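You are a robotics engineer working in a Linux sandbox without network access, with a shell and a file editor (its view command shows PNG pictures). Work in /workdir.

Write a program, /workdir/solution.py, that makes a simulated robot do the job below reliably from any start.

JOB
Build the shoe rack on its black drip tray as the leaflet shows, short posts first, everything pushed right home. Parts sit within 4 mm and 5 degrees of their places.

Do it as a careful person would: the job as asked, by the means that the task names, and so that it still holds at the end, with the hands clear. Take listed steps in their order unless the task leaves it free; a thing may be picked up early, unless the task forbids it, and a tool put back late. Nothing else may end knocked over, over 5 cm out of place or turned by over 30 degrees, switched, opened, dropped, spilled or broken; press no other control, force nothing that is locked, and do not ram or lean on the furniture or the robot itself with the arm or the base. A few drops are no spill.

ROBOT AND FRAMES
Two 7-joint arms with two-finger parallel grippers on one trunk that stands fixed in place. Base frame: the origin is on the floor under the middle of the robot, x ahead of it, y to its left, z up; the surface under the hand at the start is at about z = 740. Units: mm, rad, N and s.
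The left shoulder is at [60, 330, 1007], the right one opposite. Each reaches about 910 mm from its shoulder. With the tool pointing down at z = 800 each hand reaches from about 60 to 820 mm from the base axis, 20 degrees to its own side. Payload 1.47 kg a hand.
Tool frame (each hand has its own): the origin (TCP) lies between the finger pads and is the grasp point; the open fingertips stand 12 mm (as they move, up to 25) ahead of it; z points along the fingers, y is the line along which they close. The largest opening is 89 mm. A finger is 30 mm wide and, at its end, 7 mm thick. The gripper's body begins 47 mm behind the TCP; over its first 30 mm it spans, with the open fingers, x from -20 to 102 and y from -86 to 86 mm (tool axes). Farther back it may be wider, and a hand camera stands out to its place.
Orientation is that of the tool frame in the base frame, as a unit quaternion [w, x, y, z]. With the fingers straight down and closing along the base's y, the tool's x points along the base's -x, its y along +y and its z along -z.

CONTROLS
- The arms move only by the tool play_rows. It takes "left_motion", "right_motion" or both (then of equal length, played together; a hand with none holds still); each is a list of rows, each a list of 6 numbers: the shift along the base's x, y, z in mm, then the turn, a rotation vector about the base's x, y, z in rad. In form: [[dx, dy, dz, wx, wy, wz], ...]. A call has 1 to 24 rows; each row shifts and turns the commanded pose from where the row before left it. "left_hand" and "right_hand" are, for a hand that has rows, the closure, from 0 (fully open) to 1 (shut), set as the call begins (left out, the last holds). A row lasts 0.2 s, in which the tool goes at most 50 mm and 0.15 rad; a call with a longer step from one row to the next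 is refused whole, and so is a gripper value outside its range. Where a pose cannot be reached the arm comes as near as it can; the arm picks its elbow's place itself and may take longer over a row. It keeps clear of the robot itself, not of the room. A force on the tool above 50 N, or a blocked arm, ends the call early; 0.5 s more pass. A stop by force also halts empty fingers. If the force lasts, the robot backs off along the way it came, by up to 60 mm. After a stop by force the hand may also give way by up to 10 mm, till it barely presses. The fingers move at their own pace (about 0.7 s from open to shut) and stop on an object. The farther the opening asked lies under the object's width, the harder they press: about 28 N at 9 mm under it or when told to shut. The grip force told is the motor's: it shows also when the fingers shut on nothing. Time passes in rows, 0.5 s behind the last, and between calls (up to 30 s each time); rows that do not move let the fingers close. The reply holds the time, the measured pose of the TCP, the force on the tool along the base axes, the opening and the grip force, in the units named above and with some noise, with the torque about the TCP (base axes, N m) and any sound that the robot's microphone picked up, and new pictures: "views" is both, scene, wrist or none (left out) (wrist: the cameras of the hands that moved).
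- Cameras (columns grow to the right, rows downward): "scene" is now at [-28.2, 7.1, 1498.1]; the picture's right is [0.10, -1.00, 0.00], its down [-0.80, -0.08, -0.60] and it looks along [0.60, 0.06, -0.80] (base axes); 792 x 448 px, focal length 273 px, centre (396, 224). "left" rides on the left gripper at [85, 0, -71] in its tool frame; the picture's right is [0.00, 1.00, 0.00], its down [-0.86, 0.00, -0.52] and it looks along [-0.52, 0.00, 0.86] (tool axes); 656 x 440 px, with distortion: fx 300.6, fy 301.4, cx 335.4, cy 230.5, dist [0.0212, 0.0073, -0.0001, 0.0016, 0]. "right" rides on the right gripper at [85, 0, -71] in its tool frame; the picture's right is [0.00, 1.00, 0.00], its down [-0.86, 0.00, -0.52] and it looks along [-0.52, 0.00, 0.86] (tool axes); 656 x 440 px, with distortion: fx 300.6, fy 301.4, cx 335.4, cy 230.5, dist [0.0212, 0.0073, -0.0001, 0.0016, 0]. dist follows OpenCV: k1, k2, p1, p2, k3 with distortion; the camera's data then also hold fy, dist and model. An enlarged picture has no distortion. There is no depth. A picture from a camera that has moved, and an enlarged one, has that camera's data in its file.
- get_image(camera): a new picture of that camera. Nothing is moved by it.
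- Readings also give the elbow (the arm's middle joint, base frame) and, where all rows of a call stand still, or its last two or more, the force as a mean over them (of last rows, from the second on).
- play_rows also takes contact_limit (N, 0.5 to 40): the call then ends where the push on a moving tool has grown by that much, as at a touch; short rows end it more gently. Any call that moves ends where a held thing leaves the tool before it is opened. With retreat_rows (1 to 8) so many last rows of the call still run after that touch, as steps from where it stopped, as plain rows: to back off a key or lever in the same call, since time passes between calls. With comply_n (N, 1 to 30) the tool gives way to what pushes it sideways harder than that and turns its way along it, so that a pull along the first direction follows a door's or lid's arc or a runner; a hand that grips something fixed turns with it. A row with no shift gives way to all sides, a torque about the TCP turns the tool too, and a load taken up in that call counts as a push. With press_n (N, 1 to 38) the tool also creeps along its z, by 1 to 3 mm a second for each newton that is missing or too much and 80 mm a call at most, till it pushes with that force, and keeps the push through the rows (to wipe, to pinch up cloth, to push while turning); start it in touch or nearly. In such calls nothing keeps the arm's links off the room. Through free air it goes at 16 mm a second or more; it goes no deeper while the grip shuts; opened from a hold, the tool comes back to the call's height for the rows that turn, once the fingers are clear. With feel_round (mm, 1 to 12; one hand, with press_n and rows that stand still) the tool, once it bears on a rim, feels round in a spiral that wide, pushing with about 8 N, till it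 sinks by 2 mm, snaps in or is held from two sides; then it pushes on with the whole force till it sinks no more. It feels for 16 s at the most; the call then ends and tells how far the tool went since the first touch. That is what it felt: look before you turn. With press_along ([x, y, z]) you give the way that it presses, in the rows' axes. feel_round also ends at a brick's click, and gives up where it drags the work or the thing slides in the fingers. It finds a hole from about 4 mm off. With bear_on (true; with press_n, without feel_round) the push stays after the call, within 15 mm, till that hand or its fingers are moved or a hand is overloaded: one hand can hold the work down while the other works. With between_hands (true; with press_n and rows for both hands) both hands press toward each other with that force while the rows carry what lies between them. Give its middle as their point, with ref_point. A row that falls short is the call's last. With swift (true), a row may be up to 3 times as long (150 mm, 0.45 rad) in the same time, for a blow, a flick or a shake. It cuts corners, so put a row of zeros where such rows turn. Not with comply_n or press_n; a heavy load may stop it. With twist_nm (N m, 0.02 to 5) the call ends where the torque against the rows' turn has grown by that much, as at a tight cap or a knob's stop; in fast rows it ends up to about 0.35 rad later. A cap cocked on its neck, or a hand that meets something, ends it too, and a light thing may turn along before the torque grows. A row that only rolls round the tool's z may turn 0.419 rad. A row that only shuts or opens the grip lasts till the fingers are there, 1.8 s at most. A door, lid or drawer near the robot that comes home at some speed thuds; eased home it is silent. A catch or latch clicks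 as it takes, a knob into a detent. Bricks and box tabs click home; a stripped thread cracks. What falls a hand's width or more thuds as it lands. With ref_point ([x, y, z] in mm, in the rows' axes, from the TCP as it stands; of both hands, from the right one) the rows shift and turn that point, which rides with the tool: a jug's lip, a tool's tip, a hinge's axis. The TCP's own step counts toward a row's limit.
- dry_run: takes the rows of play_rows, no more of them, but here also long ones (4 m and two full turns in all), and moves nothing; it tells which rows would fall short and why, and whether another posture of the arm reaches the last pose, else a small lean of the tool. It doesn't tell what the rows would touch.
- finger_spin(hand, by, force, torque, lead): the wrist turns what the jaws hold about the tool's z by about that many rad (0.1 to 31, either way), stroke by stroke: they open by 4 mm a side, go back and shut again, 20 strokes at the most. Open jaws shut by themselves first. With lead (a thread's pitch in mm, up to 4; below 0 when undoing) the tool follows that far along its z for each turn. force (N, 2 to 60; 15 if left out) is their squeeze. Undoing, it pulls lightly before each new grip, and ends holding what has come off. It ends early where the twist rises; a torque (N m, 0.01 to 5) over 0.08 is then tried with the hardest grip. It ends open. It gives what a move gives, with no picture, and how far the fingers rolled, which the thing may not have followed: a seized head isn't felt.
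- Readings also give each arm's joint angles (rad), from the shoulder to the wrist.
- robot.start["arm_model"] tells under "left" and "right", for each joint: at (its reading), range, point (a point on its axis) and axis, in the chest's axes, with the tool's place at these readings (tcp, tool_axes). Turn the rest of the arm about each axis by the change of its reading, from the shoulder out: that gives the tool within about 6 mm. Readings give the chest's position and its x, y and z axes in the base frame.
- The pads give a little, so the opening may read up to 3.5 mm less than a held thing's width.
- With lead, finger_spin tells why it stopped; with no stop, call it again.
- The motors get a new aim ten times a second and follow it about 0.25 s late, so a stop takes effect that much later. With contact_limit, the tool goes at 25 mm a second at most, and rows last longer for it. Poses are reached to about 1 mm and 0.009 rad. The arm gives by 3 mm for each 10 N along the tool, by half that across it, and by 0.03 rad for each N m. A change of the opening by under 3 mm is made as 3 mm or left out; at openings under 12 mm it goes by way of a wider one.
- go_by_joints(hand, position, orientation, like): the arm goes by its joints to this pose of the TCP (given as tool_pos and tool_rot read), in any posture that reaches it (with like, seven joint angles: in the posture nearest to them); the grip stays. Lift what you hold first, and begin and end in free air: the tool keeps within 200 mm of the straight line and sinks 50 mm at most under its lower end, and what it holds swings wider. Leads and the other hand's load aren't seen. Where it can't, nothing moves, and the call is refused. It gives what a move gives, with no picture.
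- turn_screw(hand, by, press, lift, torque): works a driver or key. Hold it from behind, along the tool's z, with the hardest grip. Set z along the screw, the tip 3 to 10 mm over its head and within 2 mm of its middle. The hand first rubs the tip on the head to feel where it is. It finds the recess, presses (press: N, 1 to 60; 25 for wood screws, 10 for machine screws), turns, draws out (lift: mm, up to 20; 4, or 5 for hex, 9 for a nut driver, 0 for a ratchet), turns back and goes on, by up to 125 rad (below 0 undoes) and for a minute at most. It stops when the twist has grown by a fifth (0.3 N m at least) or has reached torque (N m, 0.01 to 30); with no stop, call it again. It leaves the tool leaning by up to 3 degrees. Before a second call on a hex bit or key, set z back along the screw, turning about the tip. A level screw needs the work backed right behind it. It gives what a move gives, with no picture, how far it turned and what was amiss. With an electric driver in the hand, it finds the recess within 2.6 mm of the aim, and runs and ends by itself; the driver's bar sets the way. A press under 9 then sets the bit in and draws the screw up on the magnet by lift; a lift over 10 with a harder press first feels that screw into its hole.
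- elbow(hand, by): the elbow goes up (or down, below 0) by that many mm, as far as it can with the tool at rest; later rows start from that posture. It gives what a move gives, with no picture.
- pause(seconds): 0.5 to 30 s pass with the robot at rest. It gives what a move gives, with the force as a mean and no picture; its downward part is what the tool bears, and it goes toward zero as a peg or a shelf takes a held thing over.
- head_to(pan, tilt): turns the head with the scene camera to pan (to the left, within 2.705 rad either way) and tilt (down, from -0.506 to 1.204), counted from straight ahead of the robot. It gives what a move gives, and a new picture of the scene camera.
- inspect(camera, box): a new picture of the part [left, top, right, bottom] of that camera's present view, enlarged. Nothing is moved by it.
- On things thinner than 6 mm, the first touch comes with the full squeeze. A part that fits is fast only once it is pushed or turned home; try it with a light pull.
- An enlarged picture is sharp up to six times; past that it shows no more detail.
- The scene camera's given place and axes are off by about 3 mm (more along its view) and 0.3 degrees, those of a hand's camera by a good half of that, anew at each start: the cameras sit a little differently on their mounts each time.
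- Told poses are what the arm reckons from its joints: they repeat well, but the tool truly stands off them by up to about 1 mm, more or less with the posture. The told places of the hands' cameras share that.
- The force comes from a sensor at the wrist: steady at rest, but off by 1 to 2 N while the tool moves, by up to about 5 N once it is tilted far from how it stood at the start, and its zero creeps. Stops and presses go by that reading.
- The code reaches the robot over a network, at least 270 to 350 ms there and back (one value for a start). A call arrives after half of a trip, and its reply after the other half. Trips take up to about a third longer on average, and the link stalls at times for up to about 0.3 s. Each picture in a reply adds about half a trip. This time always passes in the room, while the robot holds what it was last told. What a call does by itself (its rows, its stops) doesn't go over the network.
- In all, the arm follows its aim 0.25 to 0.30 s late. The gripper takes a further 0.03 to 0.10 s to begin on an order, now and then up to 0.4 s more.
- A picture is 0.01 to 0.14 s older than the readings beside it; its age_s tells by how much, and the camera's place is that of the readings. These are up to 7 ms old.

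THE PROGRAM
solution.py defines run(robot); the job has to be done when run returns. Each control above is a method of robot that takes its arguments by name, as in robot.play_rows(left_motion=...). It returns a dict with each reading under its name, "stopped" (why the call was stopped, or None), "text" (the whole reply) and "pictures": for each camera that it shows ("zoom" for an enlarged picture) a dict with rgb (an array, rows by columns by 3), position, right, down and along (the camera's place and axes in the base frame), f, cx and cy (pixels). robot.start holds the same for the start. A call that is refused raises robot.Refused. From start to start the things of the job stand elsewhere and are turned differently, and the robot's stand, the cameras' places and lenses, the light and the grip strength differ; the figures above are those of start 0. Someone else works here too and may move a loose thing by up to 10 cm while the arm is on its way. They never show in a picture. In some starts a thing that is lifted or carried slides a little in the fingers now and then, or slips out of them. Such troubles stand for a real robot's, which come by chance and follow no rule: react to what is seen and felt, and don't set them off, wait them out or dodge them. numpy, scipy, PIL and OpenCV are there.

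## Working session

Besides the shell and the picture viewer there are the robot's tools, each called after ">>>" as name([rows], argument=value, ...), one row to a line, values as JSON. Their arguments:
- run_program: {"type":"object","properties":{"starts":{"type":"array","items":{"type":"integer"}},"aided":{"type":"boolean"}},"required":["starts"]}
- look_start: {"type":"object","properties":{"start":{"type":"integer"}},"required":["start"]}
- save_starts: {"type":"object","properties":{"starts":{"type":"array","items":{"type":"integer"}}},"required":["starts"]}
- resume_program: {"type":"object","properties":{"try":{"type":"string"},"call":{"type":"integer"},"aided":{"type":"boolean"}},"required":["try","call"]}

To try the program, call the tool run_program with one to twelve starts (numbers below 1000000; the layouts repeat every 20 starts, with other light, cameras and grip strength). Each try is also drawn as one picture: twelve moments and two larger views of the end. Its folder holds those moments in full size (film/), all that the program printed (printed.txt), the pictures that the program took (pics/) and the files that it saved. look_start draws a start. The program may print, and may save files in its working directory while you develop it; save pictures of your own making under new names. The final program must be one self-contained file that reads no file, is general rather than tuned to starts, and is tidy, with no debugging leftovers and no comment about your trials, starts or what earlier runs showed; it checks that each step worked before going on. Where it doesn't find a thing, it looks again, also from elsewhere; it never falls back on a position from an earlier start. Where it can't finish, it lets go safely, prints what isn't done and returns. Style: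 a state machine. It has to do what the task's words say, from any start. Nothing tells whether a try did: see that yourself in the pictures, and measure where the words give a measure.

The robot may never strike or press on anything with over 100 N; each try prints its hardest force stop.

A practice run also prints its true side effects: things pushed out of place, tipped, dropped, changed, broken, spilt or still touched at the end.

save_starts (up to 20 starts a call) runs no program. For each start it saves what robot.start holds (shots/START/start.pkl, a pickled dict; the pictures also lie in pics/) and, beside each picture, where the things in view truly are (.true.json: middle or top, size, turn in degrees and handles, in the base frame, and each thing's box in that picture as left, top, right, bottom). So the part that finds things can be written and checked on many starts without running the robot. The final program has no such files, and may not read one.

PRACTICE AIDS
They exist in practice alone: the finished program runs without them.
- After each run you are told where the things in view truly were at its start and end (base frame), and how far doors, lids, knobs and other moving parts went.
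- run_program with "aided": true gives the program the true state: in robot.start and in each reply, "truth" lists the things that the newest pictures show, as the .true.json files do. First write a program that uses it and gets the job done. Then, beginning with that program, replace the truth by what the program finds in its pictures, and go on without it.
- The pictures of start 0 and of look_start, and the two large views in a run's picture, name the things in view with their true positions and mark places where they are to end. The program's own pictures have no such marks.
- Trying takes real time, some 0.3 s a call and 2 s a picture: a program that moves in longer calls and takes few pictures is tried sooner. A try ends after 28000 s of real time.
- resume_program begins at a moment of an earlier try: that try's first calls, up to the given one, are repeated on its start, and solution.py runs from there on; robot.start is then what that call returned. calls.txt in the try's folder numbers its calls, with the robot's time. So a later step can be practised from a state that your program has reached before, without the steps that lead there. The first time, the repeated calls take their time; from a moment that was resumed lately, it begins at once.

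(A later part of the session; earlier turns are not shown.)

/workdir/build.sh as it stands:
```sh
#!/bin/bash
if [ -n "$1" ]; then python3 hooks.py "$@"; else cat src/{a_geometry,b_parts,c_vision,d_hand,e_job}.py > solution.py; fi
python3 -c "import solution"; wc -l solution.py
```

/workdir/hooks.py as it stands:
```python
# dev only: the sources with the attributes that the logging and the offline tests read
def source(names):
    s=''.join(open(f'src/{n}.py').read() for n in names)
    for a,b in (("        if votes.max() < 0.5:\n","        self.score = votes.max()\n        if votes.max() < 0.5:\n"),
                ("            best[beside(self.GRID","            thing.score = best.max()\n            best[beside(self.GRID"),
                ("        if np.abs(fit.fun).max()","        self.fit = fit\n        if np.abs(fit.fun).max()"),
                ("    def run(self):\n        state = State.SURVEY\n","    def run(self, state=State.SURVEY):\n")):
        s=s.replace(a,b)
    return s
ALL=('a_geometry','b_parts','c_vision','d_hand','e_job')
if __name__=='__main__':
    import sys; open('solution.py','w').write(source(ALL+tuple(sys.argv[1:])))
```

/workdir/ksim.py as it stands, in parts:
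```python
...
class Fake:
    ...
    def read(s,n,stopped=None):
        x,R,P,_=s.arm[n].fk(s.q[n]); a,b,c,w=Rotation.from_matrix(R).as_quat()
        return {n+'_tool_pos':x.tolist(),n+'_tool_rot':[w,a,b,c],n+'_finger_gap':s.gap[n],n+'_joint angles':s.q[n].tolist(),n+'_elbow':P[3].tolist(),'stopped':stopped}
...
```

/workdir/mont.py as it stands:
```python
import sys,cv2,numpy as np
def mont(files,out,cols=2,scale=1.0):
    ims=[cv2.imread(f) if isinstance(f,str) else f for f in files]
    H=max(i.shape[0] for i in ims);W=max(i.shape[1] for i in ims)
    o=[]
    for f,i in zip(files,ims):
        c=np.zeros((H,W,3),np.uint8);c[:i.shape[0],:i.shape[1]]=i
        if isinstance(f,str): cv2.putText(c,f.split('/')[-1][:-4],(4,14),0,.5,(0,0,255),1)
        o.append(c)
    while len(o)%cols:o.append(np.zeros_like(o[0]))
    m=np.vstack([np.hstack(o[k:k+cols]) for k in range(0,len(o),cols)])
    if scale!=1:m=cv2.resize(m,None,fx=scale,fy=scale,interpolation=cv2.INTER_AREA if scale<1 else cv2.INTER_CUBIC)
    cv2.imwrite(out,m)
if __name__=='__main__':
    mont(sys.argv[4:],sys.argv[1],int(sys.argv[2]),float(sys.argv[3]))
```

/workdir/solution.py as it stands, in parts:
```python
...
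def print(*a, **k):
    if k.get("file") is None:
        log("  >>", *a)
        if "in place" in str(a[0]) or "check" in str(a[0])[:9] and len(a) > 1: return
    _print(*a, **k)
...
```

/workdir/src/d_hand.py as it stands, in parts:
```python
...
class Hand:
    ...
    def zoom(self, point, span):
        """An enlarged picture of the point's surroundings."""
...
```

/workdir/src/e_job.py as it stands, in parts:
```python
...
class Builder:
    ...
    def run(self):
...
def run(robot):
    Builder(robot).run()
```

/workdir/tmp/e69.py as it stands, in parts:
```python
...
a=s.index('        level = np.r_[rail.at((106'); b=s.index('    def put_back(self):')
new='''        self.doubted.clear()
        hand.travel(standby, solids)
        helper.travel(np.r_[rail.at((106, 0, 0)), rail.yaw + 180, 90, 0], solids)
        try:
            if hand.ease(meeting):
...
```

```bash
cd /workdir && ./build.sh && awk 'length>100{print FILENAME": "FNR": "length}' solution.py; python3 -m pyflakes solution.py 2>&1 | head; grep -n -i "truth\|open(\|pickle\|debug\|trial\|start [0-9]\|TODO:" solution.py; grep -n "print(" solution.py; python3 - <<'EOF'
import ast,re
s=open('solution.py').read(); t=ast.parse(s)
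names=set()
for n in ast.walk(t):
    if isinstance(n,(ast.FunctionDef,ast.ClassDef)): names.add(n.name)
    if isinstance(n,ast.Import): names|={(a.asname or a.name) for a in n.names}
    if isinstance(n,ast.ImportFrom): names|={(a.asname or a.name) for a in n.names}
    if isinstance(n,ast.Assign):
        for x in n.targets:
            for y in ast.walk(x):
                if isinstance(y,ast.Name): names.add(y.id)
                if isinstance(y,ast.Attribute): names.add(y.attr)
print('used once:',[n for n in sorted(names) if len(re.findall(r'\b'+n+r'\b',s))<2])
EOF
grep -n -B3 -A2 "^# ------" solution.py | cut -c1-60 | head -40; grep -n -A32 "def stand_up" solution.py
```

```text
1455 solution.py
python3.13: No module named pyflakes
1186:        if not self.todo:
1024:                print(f"{state.value}: {trouble}")
1361:            print(f"{move.slot.label}: in place")
1366:        print(f"{move.slot.label}: not right home")
1449:        print("Not done: " + ", ".join(undone) if undone else "The rack is built.")
used once: []
36-    """A mark could not be seen where it was expected."""
37-
38-
39:# -------------------------------------------------------
40-
41-def unit(vectors):
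--
109-    return np.linalg.solve(sum(pull for pull, _ in pulls
110-
111-
112:# ------------------------------------------------------
113-
114-# Edges that a camera can pin down: points, the directio
--
360-        for row, x in (("far", 60), ("middle", 0), ("nea
361-            yield Slot(f"{tier} {row} tube", Tube, (x, 0
362-
363:# ------------------------------------------------------
364-
365-class Picture:
--
528-        return self.match(Tube, TABLE + 20, plan, np.ara
529-
530-
531:# ------------------------------------------------------
532-
533-@functools.cache
--
960-        self.mount_error = fit.x[:6]
961-
962-
963:# ------------------------------------------------------
964-
965-class State(enum.Enum):
1402:    def stand_up(self):
1403-        """The other hand takes the fallen rail by one end, turns it upright and gives it back."""
1404-        hand, solids = self.move.hand, self.solids()
1405-        helper = self.hands[hand is self.hands[0]]
1406-        rail = FallenRail((400, 100 * hand.side, 1200), -55 * hand.side)
1407-        meeting = rail.stance(self.move.hold, Spin(0, 0))
1408-        standby = meeting - (*yawed((160, 0, 0), rail.yaw), 0, 0, 0)
1409-        self.doubted.clear()
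1410-        hand.travel(standby, solids)
1411-        helper.travel(np.r_[rail.at((106, 0, 0)), rail.yaw + 180, 90, 0], solids)
1412-        try:
1413-            if hand.ease(meeting):
1414-                raise Trouble("the rail met the other hand")
1415-            helper.take_over(hand, rail, 44)
1416-            hand.glide([meeting + 60 * RISE, np.r_[rail.at((-38, 0, 70)), rail.yaw, 30, 0]])
1417-            walls = {}
1418-            for roll in (90, -90):
1419-                helper.roll_to(roll)
1420-                walls[roll] = hand.zoom(rail.middle, 50).cradle_walls(rail)
1421-            helper.roll_to(max(walls, key=walls.get))
1422-            hand.glide([meeting + 60 * RISE])
1423-            hand.lower(meeting[2], 6)
1424-            hand.take_over(helper, rail, rail.width)
1425-        finally:
1426-            hand.glide([at_height(standby, hand.pose[2])])
1427-            helper.roll_to(0)
1428-            helper.go_home(solids)
1429-        return State.PUT_BACK
1430-
1431-    def put_back(self):
1432-        self.set_down(self.move.part, self.move.take)
1433-        self.let_go()
1434-        self.loose.append(self.move.part)
```

```bash
cd /workdir && echo >> src/b_parts.py && ./build.sh && cp -r src old/src_028 && cp solution.py old/solution_028.py && md5sum solution.py
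```

```text
1456 solution.py
0fd3005a64124cb64669bab765eb223a  solution.py
```

>>> run_program(starts=[1000,1001,1002,1003,1004,1005,1007,1010,1013,1014,1017,1018])

```text
start 1000: the program ran to its end; ended at 1203 s after 658 calls; force stops 0; side effects: none; picture: runs/028_start1000/film.png
truly, at the start (base frame, mm): rack drip tray middle [579.0, 95.0, 754.0], turned -92.0 degrees; short post middle [371.0, 180.0, 775.0], turned -91.0 degrees; short post middle [370.0, 135.0, 775.0], turned -91.0 degrees; short post middle [369.0, 91.0, 775.0], turned -91.0 degrees; short post middle [368.0, 46.0, 775.0], turned -91.0 degrees; side rail middle [535.0, 351.0, 762.0], turned -86.0 degrees; side rail middle [624.0, 427.0, 762.0], turned -86.0 degrees; shelf tube middle [570.0, -181.0, 760.0], turned 11.0 degrees; shelf tube middle [579.0, -224.0, 760.0], turned 11.0 degrees; shelf tube middle [587.0, -266.0, 760.0], turned 11.0 degrees; long post middle [375.0, 358.0, 815.0], turned -91.0 degrees; long post middle [374.0, 313.0, 815.0], turned -91.0 degrees; long post middle [373.0, 269.0, 815.0], turned -91.0 degrees; long post middle [372.0, 224.0, 815.0], turned -91.0 degrees; side rail middle [494.0, 492.0, 762.0], turned -92.0 degrees; side rail middle [575.0, 609.0, 762.0], turned -128.0 degrees
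truly, at the end (base frame, mm): rack drip tray middle [580.0, 96.0, 754.0], turned -92.0 degrees; short post middle [488.0, 259.0, 779.0], turned 157.0 degrees; short post middle [476.0, -60.0, 779.0], turned -78.0 degrees; side rail middle [574.0, -59.0, 816.0], turned 88.0 degrees; side rail middle [586.0, 251.0, 970.0], turned -92.0 degrees; shelf tube middle [521.0, 99.0, 820.0], turned 88.0 degrees; shelf tube middle [521.0, 98.0, 974.0], turned 88.0 degrees; shelf tube middle [580.0, 96.0, 974.0], turned 88.0 degrees; long post middle [684.0, 252.0, 893.0], turned -49.0 degrees; long post middle [476.0, -60.0, 893.0], turned -78.0 degrees; long post middle [488.0, 259.0, 893.0], turned -32.0 degrees; long post middle [672.0, -67.0, 893.0], turned -47.0 degrees; side rail middle [586.0, 251.0, 816.0], turned -92.0 degrees; side rail middle [575.0, -59.0, 970.0], turned 88.0 degrees; shelf tube middle [640.0, 93.0, 974.0], turned 88.0 degrees; shelf tube middle [580.0, 96.0, 820.0], turned 88.0 degrees
far right short post: in place
far left short post: in place
near right short post: in place
near left short post: in place
lower right rail: in place
lower left rail: in place
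lower far tube: in place
lower middle tube: in place
lower near tube: in place
far right long post: in place
far left long post: in place
near right long post: in place
near left long post: in place
upper right rail: in place
upper left rail: in place
upper far tube: in place
upper middle tube: in place
upper near tube: in place
The rack is built.

start 1001: the program ran to its end; ended at 1692 s after 914 calls; force stops 0; side effects: none; picture: runs/028_start1001/film.png
truly, at the start (base frame, mm): rack drip tray middle [535.0, 3.0, 754.0], turned -96.0 degrees; short post middle [317.0, 125.0, 775.0], turned -86.0 degrees; short post middle [320.0, 80.0, 775.0], turned -86.0 degrees; short post middle [323.0, 36.0, 775.0], turned -86.0 degrees; short post middle [326.0, -8.0, 775.0], turned -86.0 degrees; side rail middle [489.0, 248.0, 762.0], turned -85.0 degrees; side rail middle [482.0, 309.0, 762.0], turned -90.0 degrees; shelf tube middle [458.0, -265.0, 760.0], turned 1.0 degrees; shelf tube middle [459.0, -308.0, 760.0], turned 1.0 degrees; shelf tube middle [459.0, -351.0, 760.0], turned 1.0 degrees; long post middle [305.0, 302.0, 815.0], turned -86.0 degrees; long post middle [308.0, 258.0, 815.0], turned -86.0 degrees; long post middle [311.0, 214.0, 815.0], turned -86.0 degrees; long post middle [314.0, 169.0, 815.0], turned -86.0 degrees; side rail middle [457.0, 392.0, 762.0], turned -92.0 degrees; side rail middle [519.0, 459.0, 762.0], turned 87.0 degrees
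truly, at the end (base frame, mm): rack drip tray middle [536.0, 4.0, 754.0], turned -96.0 degrees; short post middle [316.0, 121.0, 775.0], turned -77.0 degrees; short post middle [651.0, 152.0, 779.0], turned -100.0 degrees; short post middle [420.0, -144.0, 779.0], turned -122.0 degrees; short post middle [615.0, -166.0, 779.0], turned -122.0 degrees; side rail middle [489.0, 248.0, 762.0], turned -85.0 degrees; side rail middle [482.0, 309.0, 762.0], turned -90.0 degrees; shelf tube middle [458.0, -265.0, 760.0], turned 1.0 degrees; shelf tube middle [459.0, -308.0, 760.0], turned 1.0 degrees; shelf tube middle [459.0, -351.0, 760.0], turned 1.0 degrees; long post middle [306.0, 300.0, 815.0], turned -86.0 degrees; long post middle [309.0, 255.0, 815.0], turned -86.0 degrees; long post middle [311.0, 211.0, 815.0], turned -87.0 degrees; long post middle [313.0, 166.0, 815.0], turned -86.0 degrees; side rail middle [457.0, 392.0, 762.0], turned -92.0 degrees; side rail middle [519.0, 459.0, 762.0], turned 87.0 degrees
far right short post: in place
far left short post: in place
near right short post: in place
seat: the short post does not go into its seat
fetch: nothing is to be seen where expected at [326.  34. 810.]
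fetch: nothing is to be seen where expected at [327. -10. 810.]
fetch: nothing is to be seen where expected at [325.  34. 810.]
fetch: nothing is to be seen where expected at [327. -11. 810.]
fetch: nothing is to be seen where expected at [327. -10. 810.]
fetch: nothing is to be seen where expected at [327. -11. 810.]
fetch: nothing is to be seen where expected at [327. -10. 810.]
fetch: nothing is to be seen where expected at [327. -11. 810.]
fetch: nothing is to be seen where expected at [327. -11. 810.]
fetch: nothing is to be seen where expected at [325.  33. 810.]
fetch: nothing is to be seen where expected at [325.  34. 810.]
fetch: nothing is to be seen where expected at [327. -11. 810.]
fetch: nothing is to be seen where expected at [327. -11. 810.]
Not done: near left short post, lower right rail, lower left rail, lower far tube, lower middle tube, lower near tube, far right long post, far left long post, near right long post, near left long post, upper right rail, upper left rail, upper far tube, upper middle tube, upper near tube, top tier upright

start 1002: the program ran to its end; ended at 1188 s after 667 calls; force stops 0; side effects: none; picture: runs/028_start1002/film.png
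truly, at the start (base frame, mm): rack drip tray middle [485.0, 169.0, 754.0], turned -95.0 degrees; short post middle [294.0, 212.0, 775.0], turned -94.0 degrees; short post middle [291.0, 168.0, 775.0], turned -94.0 degrees; short post middle [288.0, 123.0, 775.0], turned -94.0 degrees; short post middle [284.0, 79.0, 775.0], turned -94.0 degrees; side rail middle [482.0, 395.0, 762.0], turned -90.0 degrees; side rail middle [645.0, 456.0, 762.0], turned -88.0 degrees; shelf tube middle [481.0, -112.0, 760.0], turned -24.0 degrees; shelf tube middle [464.0, -151.0, 760.0], turned -24.0 degrees; shelf tube middle [446.0, -190.0, 760.0], turned -24.0 degrees; long post middle [306.0, 390.0, 815.0], turned -94.0 degrees; long post middle [303.0, 345.0, 815.0], turned -94.0 degrees; long post middle [300.0, 301.0, 815.0], turned -94.0 degrees; long post middle [297.0, 256.0, 815.0], turned -94.0 degrees; side rail middle [437.0, 515.0, 762.0], turned 90.0 degrees; side rail middle [506.0, 643.0, 762.0], turned -62.0 degrees
truly, at the end (base frame, mm): rack drip tray middle [487.0, 165.0, 754.0], turned -95.0 degrees; short post middle [374.0, 14.0, 779.0], turned 153.0 degrees; short post middle [599.0, 315.0, 779.0], turned -25.0 degrees; side rail middle [501.0, 319.0, 816.0], turned -95.0 degrees; side rail middle [473.0, 10.0, 816.0], turned 85.0 degrees; shelf tube middle [546.0, 159.0, 820.0], turned -95.0 degrees; shelf tube middle [487.0, 164.0, 820.0], turned 85.0 degrees; shelf tube middle [427.0, 169.0, 820.0], turned 85.0 degrees; long post middle [570.0, -4.0, 893.0], turned -55.0 degrees; long post middle [599.0, 314.0, 893.0], turned -24.0 degrees; long post middle [375.0, 13.0, 893.0], turned -53.0 degrees; long post middle [404.0, 332.0, 893.0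], turned 6.0 degrees; side rail middle [473.0, 9.0, 970.0], turned 85.0 degrees; side rail middle [501.0, 318.0, 970.0], turned -95.0 degrees; shelf tube middle [547.0, 158.0, 974.0], turned 85.0 degrees; shelf tube middle [487.0, 163.0, 974.0], turned 85.0 degrees
far right short post: in place
far left short post: in place
near right short post: in place
near left short post: in place
lower right rail: in place
lower left rail: in place
lower far tube: in place
lower middle tube: in place
lower near tube: in place
far right long post: in place
far left long post: in place
near right long post: in place
near left long post: in place
upper right rail: in place
upper left rail: in place
upper far tube: in place
upper middle tube: in place
upper near tube: in place
The rack is built.

start 1003: the program ran to its end; ended at 1232 s after 666 calls; force stops 0; side effects: none; picture: runs/028_start1003/film.png
truly, at the start (base frame, mm): rack drip tray middle [531.0, 7.0, 754.0], turned -87.0 degrees; short post middle [335.0, 149.0, 775.0], turned -95.0 degrees; short post middle [331.0, 105.0, 775.0], turned -95.0 degrees; short post middle [327.0, 60.0, 775.0], turned -95.0 degrees; short post middle [324.0, 16.0, 775.0], turned -95.0 degrees; side rail middle [515.0, 231.0, 762.0], turned -91.0 degrees; side rail middle [552.0, 316.0, 762.0], turned -90.0 degrees; shelf tube middle [462.0, -275.0, 760.0], turned 5.0 degrees; shelf tube middle [466.0, -318.0, 760.0], turned 5.0 degrees; shelf tube middle [470.0, -361.0, 760.0], turned 5.0 degrees; long post middle [349.0, 326.0, 815.0], turned -95.0 degrees; long post middle [345.0, 282.0, 815.0], turned -95.0 degrees; long post middle [342.0, 238.0, 815.0], turned -95.0 degrees; long post middle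 [338.0, 193.0, 815.0], turned -95.0 degrees; side rail middle [551.0, 417.0, 762.0], turned -91.0 degrees; side rail middle [397.0, 478.0, 762.0], turned 87.0 degrees
truly, at the end (base frame, mm): rack drip tray middle [531.0, 7.0, 754.0], turned -87.0 degrees; short post middle [424.0, 161.0, 779.0], turned 145.0 degrees; short post middle [442.0, -158.0, 779.0], turned -135.0 degrees; side rail middle [539.0, -148.0, 816.0], turned 93.0 degrees; side rail middle [523.0, 160.0, 970.0], turned -87.0 degrees; shelf tube middle [531.0, 6.0, 820.0], turned 93.0 degrees; shelf tube middle [470.0, 3.0, 974.0], turned 93.0 degrees; shelf tube middle [531.0, 6.0, 974.0], turned 93.0 degrees; long post middle [424.0, 160.0, 893.0], turned -46.0 degrees; long post middle [442.0, -158.0, 893.0], turned -77.0 degrees; long post middle [620.0, 171.0, 893.0], turned -16.0 degrees; long post middle [637.0, -148.0, 893.0], turned -136.0 degrees; side rail middle [523.0, 162.0, 816.0], turned -87.0 degrees; side rail middle [539.0, -148.0, 970.0], turned 93.0 degrees; shelf tube middle [591.0, 9.0, 974.0], turned 93.0 degrees; shelf tube middle [471.0, 3.0, 820.0], turned 93.0 degrees
far right short post: in place
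far left short post: in place
near right short post: in place
near left short post: in place
lower right rail: in place
lower left rail: in place
lower far tube: in place
lower middle tube: in place
lower near tube: in place
far right long post: in place
far left long post: in place
near right long post: in place
near left long post: in place
upper right rail: in place
upper left rail: in place
upper far tube: in place
upper middle tube: in place
upper near tube: in place
The rack is built.

start 1004: the program ran to its end; ended at 1846 s after 1016 calls; force stops 0; side effects: none; picture: runs/028_start1004/film.png
truly, at the start (base frame, mm): rack drip tray middle [617.0, 63.0, 754.0], turned -89.0 degrees; short post middle [441.0, 172.0, 775.0], turned -88.0 degrees; short post middle [442.0, 127.0, 775.0], turned -88.0 degrees; short post middle [443.0, 83.0, 775.0], turned -88.0 degrees; short post middle [445.0, 38.0, 775.0], turned -88.0 degrees; side rail middle [609.0, 303.0, 762.0], turned -88.0 degrees; side rail middle [652.0, 369.0, 762.0], turned -88.0 degrees; shelf tube middle [554.0, -215.0, 760.0], turned 7.0 degrees; shelf tube middle [559.0, -258.0, 760.0], turned 7.0 degrees; shelf tube middle [563.0, -300.0, 760.0], turned 7.0 degrees; long post middle [436.0, 350.0, 815.0], turned -88.0 degrees; long post middle [438.0, 305.0, 815.0], turned -88.0 degrees; long post middle [439.0, 261.0, 815.0], turned -88.0 degrees; long post middle [440.0, 216.0, 815.0], turned -88.0 degrees; side rail middle [551.0, 462.0, 762.0], turned -101.0 degrees; side rail middle [682.0, 586.0, 762.0], turned -74.0 degrees
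truly, at the end (base frame, mm): rack drip tray middle [615.0, 65.0, 754.0], turned -89.0 degrees; short post middle [516.0, 223.0, 779.0], turned 138.0 degrees; short post middle [519.0, -96.0, 779.0], turned -103.0 degrees; side rail middle [617.0, -91.0, 816.0], turned 91.0 degrees; side rail middle [614.0, 220.0, 816.0], turned -89.0 degrees; shelf tube middle [553.0, -213.0, 760.0], turned 7.0 degrees; shelf tube middle [558.0, -256.0, 760.0], turned 7.0 degrees; shelf tube middle [563.0, -299.0, 760.0], turned 7.0 degrees; long post middle [427.0, 351.0, 815.0], turned -99.0 degrees; long post middle [519.0, -96.0, 893.0], turned -118.0 degrees; long post middle [715.0, -94.0, 893.0], turned -57.0 degrees; long post middle [712.0, 225.0, 893.0], turned -73.0 degrees; side rail middle [551.0, 462.0, 762.0], turned -101.0 degrees; side rail middle [682.0, 586.0, 762.0], turned -74.0 degrees; shelf tube middle [555.0, 65.0, 820.0], turned 91.0 degrees; shelf tube middle [615.0, 65.0, 820.0], turned 91.0 degrees
far right short post: in place
far left short post: in place
near right short post: in place
near left short post: in place
lower right rail: in place
lower left rail: in place
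lower far tube: in place
lower middle tube: in place
lower near tube: in place
far right long post: in place
far left long post: in place
plan: no long post is to be seen that a hand can bring to its place
near right long post: in place
plan: no long post is to be seen that a hand can bring to its place
plan: no long post is to be seen that a hand can bring to its place
plan: no long post is to be seen that a hand can bring to its place
plan: no long post is to be seen that a hand can bring to its place
plan: no long post is to be seen that a hand can bring to its place
plan: no long post is to be seen that a hand can bring to its place
plan: no long post is to be seen that a hand can bring to its place
plan: no long post is to be seen that a hand can bring to its place
plan: no long post is to be seen that a hand can bring to its place
plan: no long post is to be seen that a hand can bring to its place
plan: no long post is to be seen that a hand can bring to its place
plan: no long post is to be seen that a hand can bring to its place
plan: no long post is to be seen that a hand can bring to its place
Not done: near left long post, upper right rail, upper left rail, upper far tube, upper middle tube, upper near tube, top tier upright

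start 1005: the program ran to its end; ended at 1219 s after 673 calls; force stops 0; side effects: none; picture: runs/028_start1005/film.png
truly, at the start (base frame, mm): rack drip tray middle [687.0, 124.0, 754.0], turned -91.0 degrees; short post middle [493.0, 193.0, 775.0], turned -84.0 degrees; short post middle [497.0, 149.0, 775.0], turned -84.0 degrees; short post middle [501.0, 104.0, 775.0], turned -84.0 degrees; short post middle [506.0, 60.0, 775.0], turned -84.0 degrees; side rail middle [682.0, 345.0, 762.0], turned -90.0 degrees; side rail middle [686.0, 418.0, 762.0], turned -88.0 degrees; shelf tube middle [731.0, -110.0, 760.0], turned 5.0 degrees; shelf tube middle [734.0, -153.0, 760.0], turned 5.0 degrees; shelf tube middle [738.0, -196.0, 760.0], turned 5.0 degrees; long post middle [476.0, 370.0, 815.0], turned -84.0 degrees; long post middle [480.0, 326.0, 815.0], turned -84.0 degrees; long post middle [484.0, 281.0, 815.0], turned -84.0 degrees; long post middle [488.0, 237.0, 815.0], turned -84.0 degrees; side rail middle [738.0, 504.0, 762.0], turned -82.0 degrees; side rail middle [739.0, 621.0, 762.0], turned -76.0 degrees
truly, at the end (base frame, mm): rack drip tray middle [687.0, 123.0, 754.0], turned -90.0 degrees; short post middle [590.0, 283.0, 779.0], turned 171.0 degrees; short post middle [589.0, -37.0, 779.0], turned -129.0 degrees; side rail middle [687.0, -33.0, 816.0], turned 90.0 degrees; side rail middle [688.0, 277.0, 970.0], turned -90.0 degrees; shelf tube middle [627.0, 122.0, 820.0], turned 90.0 degrees; shelf tube middle [628.0, 122.0, 974.0], turned 90.0 degrees; shelf tube middle [687.0, 122.0, 974.0], turned 90.0 degrees; long post middle [786.0, 281.0, 893.0], turned -25.0 degrees; long post middle [589.0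, -37.0, 893.0], turned -70.0 degrees; long post middle [590.0, 282.0, 893.0], turned -69.0 degrees; side rail middle [688.0, 277.0, 816.0], turned -90.0 degrees; side rail middle [687.0, -33.0, 970.0], turned 90.0 degrees; shelf tube middle [748.0, 121.0, 974.0], turned 90.0 degrees; shelf tube middle [688.0, 122.0, 820.0], turned 90.0 degrees; shelf tube middle [748.0, 121.0, 820.0], turned 90.0 degrees
far right short post: in place
far left short post: in place
near right short post: in place
near left short post: in place
lower right rail: in place
lower left rail: in place
lower far tube: in place
lower middle tube: in place
lower near tube: in place
far right long post: in place
far left long post: in place
near right long post: in place
near left long post: in place
upper right rail: in place
upper left rail: in place
upper far tube: in place
upper middle tube: in place
upper near tube: in place
The rack is built.

start 1007: the program ran to its end; ended at 1160 s after 632 calls; force stops 0; side effects: none; picture: runs/028_start1007/film.png
truly, at the start (base frame, mm): rack drip tray middle [658.0, 167.0, 754.0], turned -96.0 degrees; short post middle [437.0, 159.0, 775.0], turned -98.0 degrees; short post middle [431.0, 115.0, 775.0], turned -98.0 degrees; short post middle [424.0, 71.0, 775.0], turned -98.0 degrees; short post middle [418.0, 27.0, 775.0], turned -98.0 degrees; side rail middle [625.0, 399.0, 762.0], turned -87.0 degrees; side rail middle [669.0, 462.0, 762.0], turned -89.0 degrees; shelf tube middle [658.0, -115.0, 760.0], turned -6.0 degrees; shelf tube middle [654.0, -158.0, 760.0], turned -6.0 degrees; shelf tube middle [650.0, -200.0, 760.0], turned -6.0 degrees; long post middle [463.0, 335.0, 815.0], turned -98.0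 degrees; long post middle [456.0, 291.0, 815.0], turned -98.0 degrees; long post middle [450.0, 247.0, 815.0], turned -98.0 degrees; long post middle [443.0, 203.0, 815.0], turned -98.0 degrees; side rail middle [684.0, 566.0, 762.0], turned -79.0 degrees; side rail middle [502.0, 706.0, 762.0], turned 86.0 degrees
truly, at the end (base frame, mm): rack drip tray middle [658.0, 168.0, 754.0], turned -96.0 degrees; short post middle [578.0, 338.0, 779.0], turned 168.0 degrees; short post middle [544.0, 19.0, 779.0], turned -119.0 degrees; side rail middle [675.0, 323.0, 816.0], turned -96.0 degrees; side rail middle [643.0, 14.0, 816.0], turned 84.0 degrees; shelf tube middle [719.0, 162.0, 820.0], turned -96.0 degrees; shelf tube middle [659.0, 169.0, 820.0], turned 84.0 degrees; shelf tube middle [599.0, 175.0, 974.0], turned 84.0 degrees; long post middle [739.0, -1.0, 893.0], turned -45.0 degrees; long post middle [773.0, 317.0, 893.0], turned -30.0 degrees; long post middle [544.0, 20.0, 893.0], turned -75.0 degrees; long post middle [578.0, 338.0, 893.0], turned -75.0 degrees; side rail middle [675.0, 322.0, 970.0], turned -96.0 degrees; side rail middle [642.0, 14.0, 970.0], turned 84.0 degrees; shelf tube middle [659.0, 169.0, 974.0], turned 84.0 degrees; shelf tube middle [718.0, 161.0, 974.0], turned 84.0 degrees
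far right short post: in place
far left short post: in place
near right short post: in place
near left short post: in place
lower right rail: in place
lower left rail: in place
lower far tube: in place
lower middle tube: in place
lower near tube: in place
far right long post: in place
far left long post: in place
near right long post: in place
near left long post: in place
upper right rail: in place
upper left rail: in place
upper far tube: in place
upper middle tube: in place
upper near tube: in place
The rack is built.

start 1010: the program ran to its end; ended at 1448 s after 756 calls; force stops 0; side effects: none; picture: runs/028_start1010/film.png
truly, at the start (base frame, mm): rack drip tray middle [675.0, 4.0, 754.0], turned -89.0 degrees; short post middle [443.0, 54.0, 775.0], turned -85.0 degrees; short post middle [447.0, 10.0, 775.0], turned -85.0 degrees; short post middle [451.0, -34.0, 775.0], turned -85.0 degrees; short post middle [455.0, -79.0, 775.0], turned -85.0 degrees; side rail middle [610.0, 227.0, 762.0], turned -92.0 degrees; side rail middle [637.0, 293.0, 762.0], turned -89.0 degrees; shelf tube middle [504.0, -268.0, 760.0], turned 14.0 degrees; shelf tube middle [515.0, -309.0, 760.0], turned 14.0 degrees; shelf tube middle [526.0, -351.0, 760.0], turned 14.0 degrees; long post middle [428.0, 232.0, 815.0], turned -85.0 degrees; long post middle [432.0, 187.0, 815.0], turned -85.0 degrees; long post middle [436.0, 143.0, 815.0], turned -85.0 degrees; long post middle [440.0, 99.0, 815.0], turned -85.0 degrees; side rail middle [735.0, 382.0, 762.0], turned -95.0 degrees; side rail middle [519.0, 481.0, 762.0], turned -88.0 degrees
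truly, at the end (base frame, mm): rack drip tray middle [676.0, 4.0, 754.0], turned -89.0 degrees; short post middle [575.0, 162.0, 779.0], turned -177.0 degrees; short post middle [581.0, -158.0, 779.0], turned -113.0 degrees; side rail middle [673.0, 160.0, 816.0], turned -89.0 degrees; side rail middle [673.0, 159.0, 970.0], turned -89.0 degrees; shelf tube middle [676.0, 5.0, 820.0], turned 91.0 degrees; shelf tube middle [616.0, 4.0, 820.0], turned 91.0 degrees; shelf tube middle [736.0, 5.0, 974.0], turned 91.0 degrees; long post middle [771.0, 166.0, 893.0], turned -40.0 degrees; long post middle [575.0, 163.0, 893.0], turned -85.0 degrees; long post middle [580.0, -157.0, 893.0], turned -129.0 degrees; long post middle [776.0, -153.0, 893.0], turned -129.0 degrees; side rail middle [678.0, -150.0, 970.0], turned 91.0 degrees; side rail middle [678.0, -151.0, 816.0], turned 91.0 degrees; shelf tube middle [675.0, 5.0, 974.0], turned 91.0 degrees; shelf tube middle [616.0, 4.0, 974.0], turned 91.0 degrees
far right short post: in place
far left short post: in place
near right short post: in place
near left short post: in place
fetch: nothing is to be seen where expected at [655. 451. 784.]
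lower right rail: in place
lower left rail: in place
lower far tube: in place
lower middle tube: in place
lower near tube: in place
far right long post: in place
far left long post: in place
near right long post: in place
near left long post: in place
upper right rail: in place
upper left rail: in place
upper far tube: in place
upper middle tube: in place
upper near tube: in place
The rack is built.

start 1013: the program ran to its end; ended at 1181 s after 651 calls; force stops 0; side effects: none; picture: runs/028_start1013/film.png
truly, at the start (base frame, mm): rack drip tray middle [530.0, 42.0, 754.0], turned -88.0 degrees; short post middle [349.0, 100.0, 775.0], turned -86.0 degrees; short post middle [352.0, 56.0, 775.0], turned -86.0 degrees; short post middle [355.0, 12.0, 775.0], turned -86.0 degrees; short post middle [357.0, -33.0, 775.0], turned -86.0 degrees; side rail middle [535.0, 333.0, 762.0], turned -78.0 degrees; side rail middle [566.0, 433.0, 762.0], turned 92.0 degrees; shelf tube middle [555.0, -215.0, 760.0], turned 12.0 degrees; shelf tube middle [564.0, -257.0, 760.0], turned 12.0 degrees; shelf tube middle [573.0, -299.0, 760.0], turned 12.0 degrees; long post middle [337.0, 278.0, 815.0], turned -86.0 degrees; long post middle [340.0, 234.0, 815.0], turned -86.0 degrees; long post middle [343.0, 189.0, 815.0], turned -86.0 degrees; long post middle [346.0, 145.0, 815.0], turned -86.0 degrees; side rail middle [550.0, 574.0, 762.0], turned 105.0 degrees; side rail middle [490.0, 494.0, 762.0], turned -90.0 degrees
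truly, at the end (base frame, mm): rack drip tray middle [530.0, 42.0, 754.0], turned -88.0 degrees; short post middle [427.0, 199.0, 779.0], turned 126.0 degrees; short post middle [623.0, 204.0, 779.0], turned -101.0 degrees; short post middle [436.0, -121.0, 779.0], turned -99.0 degrees; side rail middle [526.0, 195.0, 970.0], turned -88.0 degrees; side rail middle [534.0, -114.0, 970.0], turned 92.0 degrees; shelf tube middle [470.0, 39.0, 820.0], turned 92.0 degrees; shelf tube middle [469.0, 39.0, 974.0], turned 91.0 degrees; shelf tube middle [530.0, 40.0, 974.0], turned 91.0 degrees; long post middle [436.0, -122.0, 893.0], turned -40.0 degrees; long post middle [427.0, 197.0, 893.0], turned -10.0 degrees; long post middle [623.0, 203.0, 893.0], turned -24.0 degrees; long post middle [632.0, -115.0, 893.0], turned -130.0 degrees; side rail middle [534.0, -114.0, 816.0], turned 92.0 degrees; side rail middle [525.0, 196.0, 816.0], turned -88.0 degrees; shelf tube middle [590.0, 42.0, 974.0], turned 91.0 degrees
far right short post: in place
far left short post: in place
near right short post: in place
near left short post: in place
lower right rail: in place
lower left rail: in place
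lower far tube: in place
lower middle tube: in place
lower near tube: in place
far right long post: in place
far left long post: in place
near right long post: in place
near left long post: in place
upper right rail: in place
upper left rail: in place
upper far tube: in place
upper middle tube: in place
upper near tube: in place
The rack is built.

start 1014: the program ran to its end; ended at 1398 s after 711 calls; force stops 0; side effects: none; picture: runs/028_start1014/film.png
truly, at the start (base frame, mm): rack drip tray middle [551.0, 53.0, 754.0], turned -92.0 degrees; short post middle [346.0, 23.0, 775.0], turned -96.0 degrees; short post middle [342.0, -22.0, 775.0], turned -96.0 degrees; short post middle [337.0, -66.0, 775.0], turned -96.0 degrees; short post middle [333.0, -110.0, 775.0], turned -96.0 degrees; side rail middle [575.0, 291.0, 762.0], turned -95.0 degrees; side rail middle [518.0, 362.0, 762.0], turned -92.0 degrees; shelf tube middle [503.0, -201.0, 760.0], turned 10.0 degrees; shelf tube middle [510.0, -244.0, 760.0], turned 10.0 degrees; shelf tube middle [518.0, -286.0, 760.0], turned 10.0 degrees; long post middle [364.0, 200.0, 815.0], turned -96.0 degrees; long post middle [359.0, 155.0, 815.0], turned -96.0 degrees; long post middle [355.0, 111.0, 815.0], turned -96.0 degrees; long post middle [350.0, 67.0, 815.0], turned -96.0 degrees; side rail middle [493.0, 432.0, 762.0], turned -94.0 degrees; side rail middle [594.0, 553.0, 762.0], turned -116.0 degrees
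truly, at the end (base frame, mm): rack drip tray middle [552.0, 54.0, 754.0], turned -92.0 degrees; short post middle [460.0, 217.0, 779.0], turned -160.0 degrees; short post middle [643.0, -110.0, 779.0], turned -141.0 degrees; short post middle [447.0, -102.0, 779.0], turned -155.0 degrees; side rail middle [558.0, 208.0, 816.0], turned -92.0 degrees; side rail middle [545.0, -101.0, 816.0], turned 88.0 degrees; shelf tube middle [492.0, 55.0, 974.0], turned 88.0 degrees; shelf tube middle [551.0, 53.0, 974.0], turned 88.0 degrees; shelf tube middle [611.0, 50.0, 974.0], turned 88.0 degrees; long post middle [460.0, 217.0, 893.0], turned -39.0 degrees; long post middle [656.0, 209.0, 893.0], turned -39.0 degrees; long post middle [447.0, -102.0, 893.0], turned -76.0 degrees; long post middle [643.0, -110.0, 893.0], turned -127.0 degrees; side rail middle [546.0, -102.0, 970.0], turned 88.0 degrees; side rail middle [558.0, 208.0, 970.0], turned -92.0 degrees; shelf tube middle [491.0, 56.0, 820.0], turned 88.0 degrees
far right short post: in place
far left short post: in place
near right short post: in place
near left short post: in place
lower right rail: in place
lower left rail: in place
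lower far tube: in place
lower middle tube: in place
lower near tube: in place
far right long post: in place
far left long post: in place
near right long post: in place
near left long post: in place
seat: the side rail does not go into its seat
upper right rail: in place
upper left rail: in place
upper far tube: in place
upper middle tube: in place
upper near tube: in place
The rack is built.

start 1017: the program ran to its end; ended at 1159 s after 654 calls; force stops 0; side effects: none; picture: runs/028_start1017/film.png
truly, at the start (base frame, mm): rack drip tray middle [499.0, 63.0, 754.0], turned -83.0 degrees; short post middle [275.0, 124.0, 775.0], turned -89.0 degrees; short post middle [275.0, 79.0, 775.0], turned -89.0 degrees; short post middle [276.0, 35.0, 775.0], turned -89.0 degrees; short post middle [277.0, -10.0, 775.0], turned -89.0 degrees; side rail middle [487.0, 304.0, 762.0], turned -90.0 degrees; side rail middle [303.0, 508.0, 762.0], turned 25.0 degrees; shelf tube middle [474.0, -222.0, 760.0], turned -17.0 degrees; shelf tube middle [461.0, -263.0, 760.0], turned -17.0 degrees; shelf tube middle [448.0, -304.0, 760.0], turned -17.0 degrees; long post middle [272.0, 302.0, 815.0], turned -89.0 degrees; long post middle [273.0, 257.0, 815.0], turned -89.0 degrees; long post middle [274.0, 213.0, 815.0], turned -89.0 degrees; long post middle [274.0, 168.0, 815.0], turned -89.0 degrees; side rail middle [510.0, 420.0, 762.0], turned -67.0 degrees; side rail middle [637.0, 547.0, 762.0], turned 71.0 degrees
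truly, at the end (base frame, mm): rack drip tray middle [499.0, 61.0, 754.0], turned -83.0 degrees; short post middle [383.0, 208.0, 779.0], turned -113.0 degrees; short post middle [420.0, -109.0, 779.0], turned -114.0 degrees; short post middle [578.0, 231.0, 779.0], turned -53.0 degrees; side rail middle [481.0, 215.0, 816.0], turned -83.0 degrees; side rail middle [517.0, -93.0, 970.0], turned 97.0 degrees; shelf tube middle [440.0, 53.0, 820.0], turned 97.0 degrees; shelf tube middle [559.0, 68.0, 974.0], turned 97.0 degrees; shelf tube middle [499.0, 60.0, 974.0], turned 97.0 degrees; long post middle [578.0, 231.0, 893.0], turned 8.0 degrees; long post middle [383.0, 208.0, 893.0], turned -38.0 degrees; long post middle [420.0, -109.0, 893.0], turned -112.0 degrees; long post middle [615.0, -86.0, 893.0], turned -128.0 degrees; side rail middle [481.0, 214.0, 970.0], turned -83.0 degrees; side rail middle [517.0, -93.0, 816.0], turned 97.0 degrees; shelf tube middle [439.0, 53.0, 974.0], turned 96.0 degrees
far right short post: in place
far left short post: in place
near right short post: in place
near left short post: in place
lower right rail: in place
lower left rail: in place
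lower far tube: in place
lower middle tube: in place
lower near tube: in place
far right long post: in place
far left long post: in place
near right long post: in place
near left long post: in place
upper right rail: in place
upper left rail: in place
upper far tube: in place
upper middle tube: in place
upper near tube: in place
The rack is built.

start 1018: the program ran to its end; ended at 1210 s after 645 calls; force stops 0; side effects: none; picture: runs/028_start1018/film.png
truly, at the start (base frame, mm): rack drip tray middle [610.0, 160.0, 754.0], turned -97.0 degrees; short post middle [405.0, 161.0, 775.0], turned -95.0 degrees; short post middle [401.0, 116.0, 775.0], turned -95.0 degrees; short post middle [397.0, 72.0, 775.0], turned -95.0 degrees; short post middle [393.0, 28.0, 775.0], turned -95.0 degrees; side rail middle [584.0, 403.0, 762.0], turned -87.0 degrees; side rail middle [582.0, 459.0, 762.0], turned -90.0 degrees; shelf tube middle [649.0, -119.0, 760.0], turned -3.0 degrees; shelf tube middle [647.0, -162.0, 760.0], turned -3.0 degrees; shelf tube middle [645.0, -205.0, 760.0], turned -3.0 degrees; long post middle [420.0, 338.0, 815.0], turned -95.0 degrees; long post middle [416.0, 294.0, 815.0], turned -95.0 degrees; long post middle [413.0, 249.0, 815.0], turned -95.0 degrees; long post middle [409.0, 205.0, 815.0], turned -95.0 degrees; side rail middle [690.0, 554.0, 762.0], turned -98.0 degrees; side rail middle [601.0, 654.0, 762.0], turned 78.0 degrees
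truly, at the end (base frame, mm): rack drip tray middle [611.0, 160.0, 754.0], turned -97.0 degrees; short post middle [535.0, 331.0, 779.0], turned 166.0 degrees; side rail middle [631.0, 314.0, 816.0], turned -97.0 degrees; side rail middle [591.0, 6.0, 816.0], turned 83.0 degrees; shelf tube middle [671.0, 152.0, 820.0], turned 83.0 degrees; shelf tube middle [552.0, 168.0, 974.0], turned 82.0 degrees; shelf tube middle [611.0, 160.0, 974.0], turned 82.0 degrees; long post middle [687.0, -11.0, 893.0], turned -58.0 degrees; long post middle [729.0, 305.0, 893.0], turned -43.0 degrees; long post middle [493.0, 14.0, 893.0], turned -72.0 degrees; long post middle [535.0, 331.0, 893.0], turned -43.0 degrees; side rail middle [632.0, 313.0, 970.0], turned -98.0 degrees; side rail middle [591.0, 6.0, 970.0], turned 83.0 degrees; shelf tube middle [670.0, 152.0, 974.0], turned 82.0 degrees; shelf tube middle [551.0, 168.0, 820.0], turned 82.0 degrees; shelf tube middle [611.0, 159.0, 820.0], turned 83.0 degrees
far right short post: in place
far left short post: in place
near right short post: in place
near left short post: in place
lower right rail: in place
lower left rail: in place
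lower far tube: in place
lower middle tube: in place
lower near tube: in place
far right long post: in place
far left long post: in place
near right long post: in place
near left long post: in place
upper right rail: in place
upper left rail: in place
upper far tube: in place
upper middle tube: in place
upper near tube: in place
The rack is built.
```

```bash
cd /workdir; ls runs/028_start1004/pics/*.png | sed 's/.*\///' | sort -n | sed -n 24,42p | tr '\n' ' '; python3 - <<'EOF'
import glob,os,subprocess
F=sorted((f for f in glob.glob('runs/028_start1004/pics/*zoom.png')),key=lambda f:int(os.path.basename(f).split('_')[0]))
print(len(F))
subprocess.run(['python3','mont.py','tmp/f.png','4','0.5',*F[14:22],*F[-4:]])
EOF
```

```text
068_zoom.png 071_zoom.png 073_zoom.png 076_zoom.png 082_zoom.png 085_zoom.png 087_zoom.png 089_zoom.png 091_zoom.png 094_zoom.png 096_zoom.png 098_zoom.png 103_zoom.png 114_right.png 116_zoom.png 125_zoom.png 127_zoom.png 132_zoom.png 140_left.png 194
```

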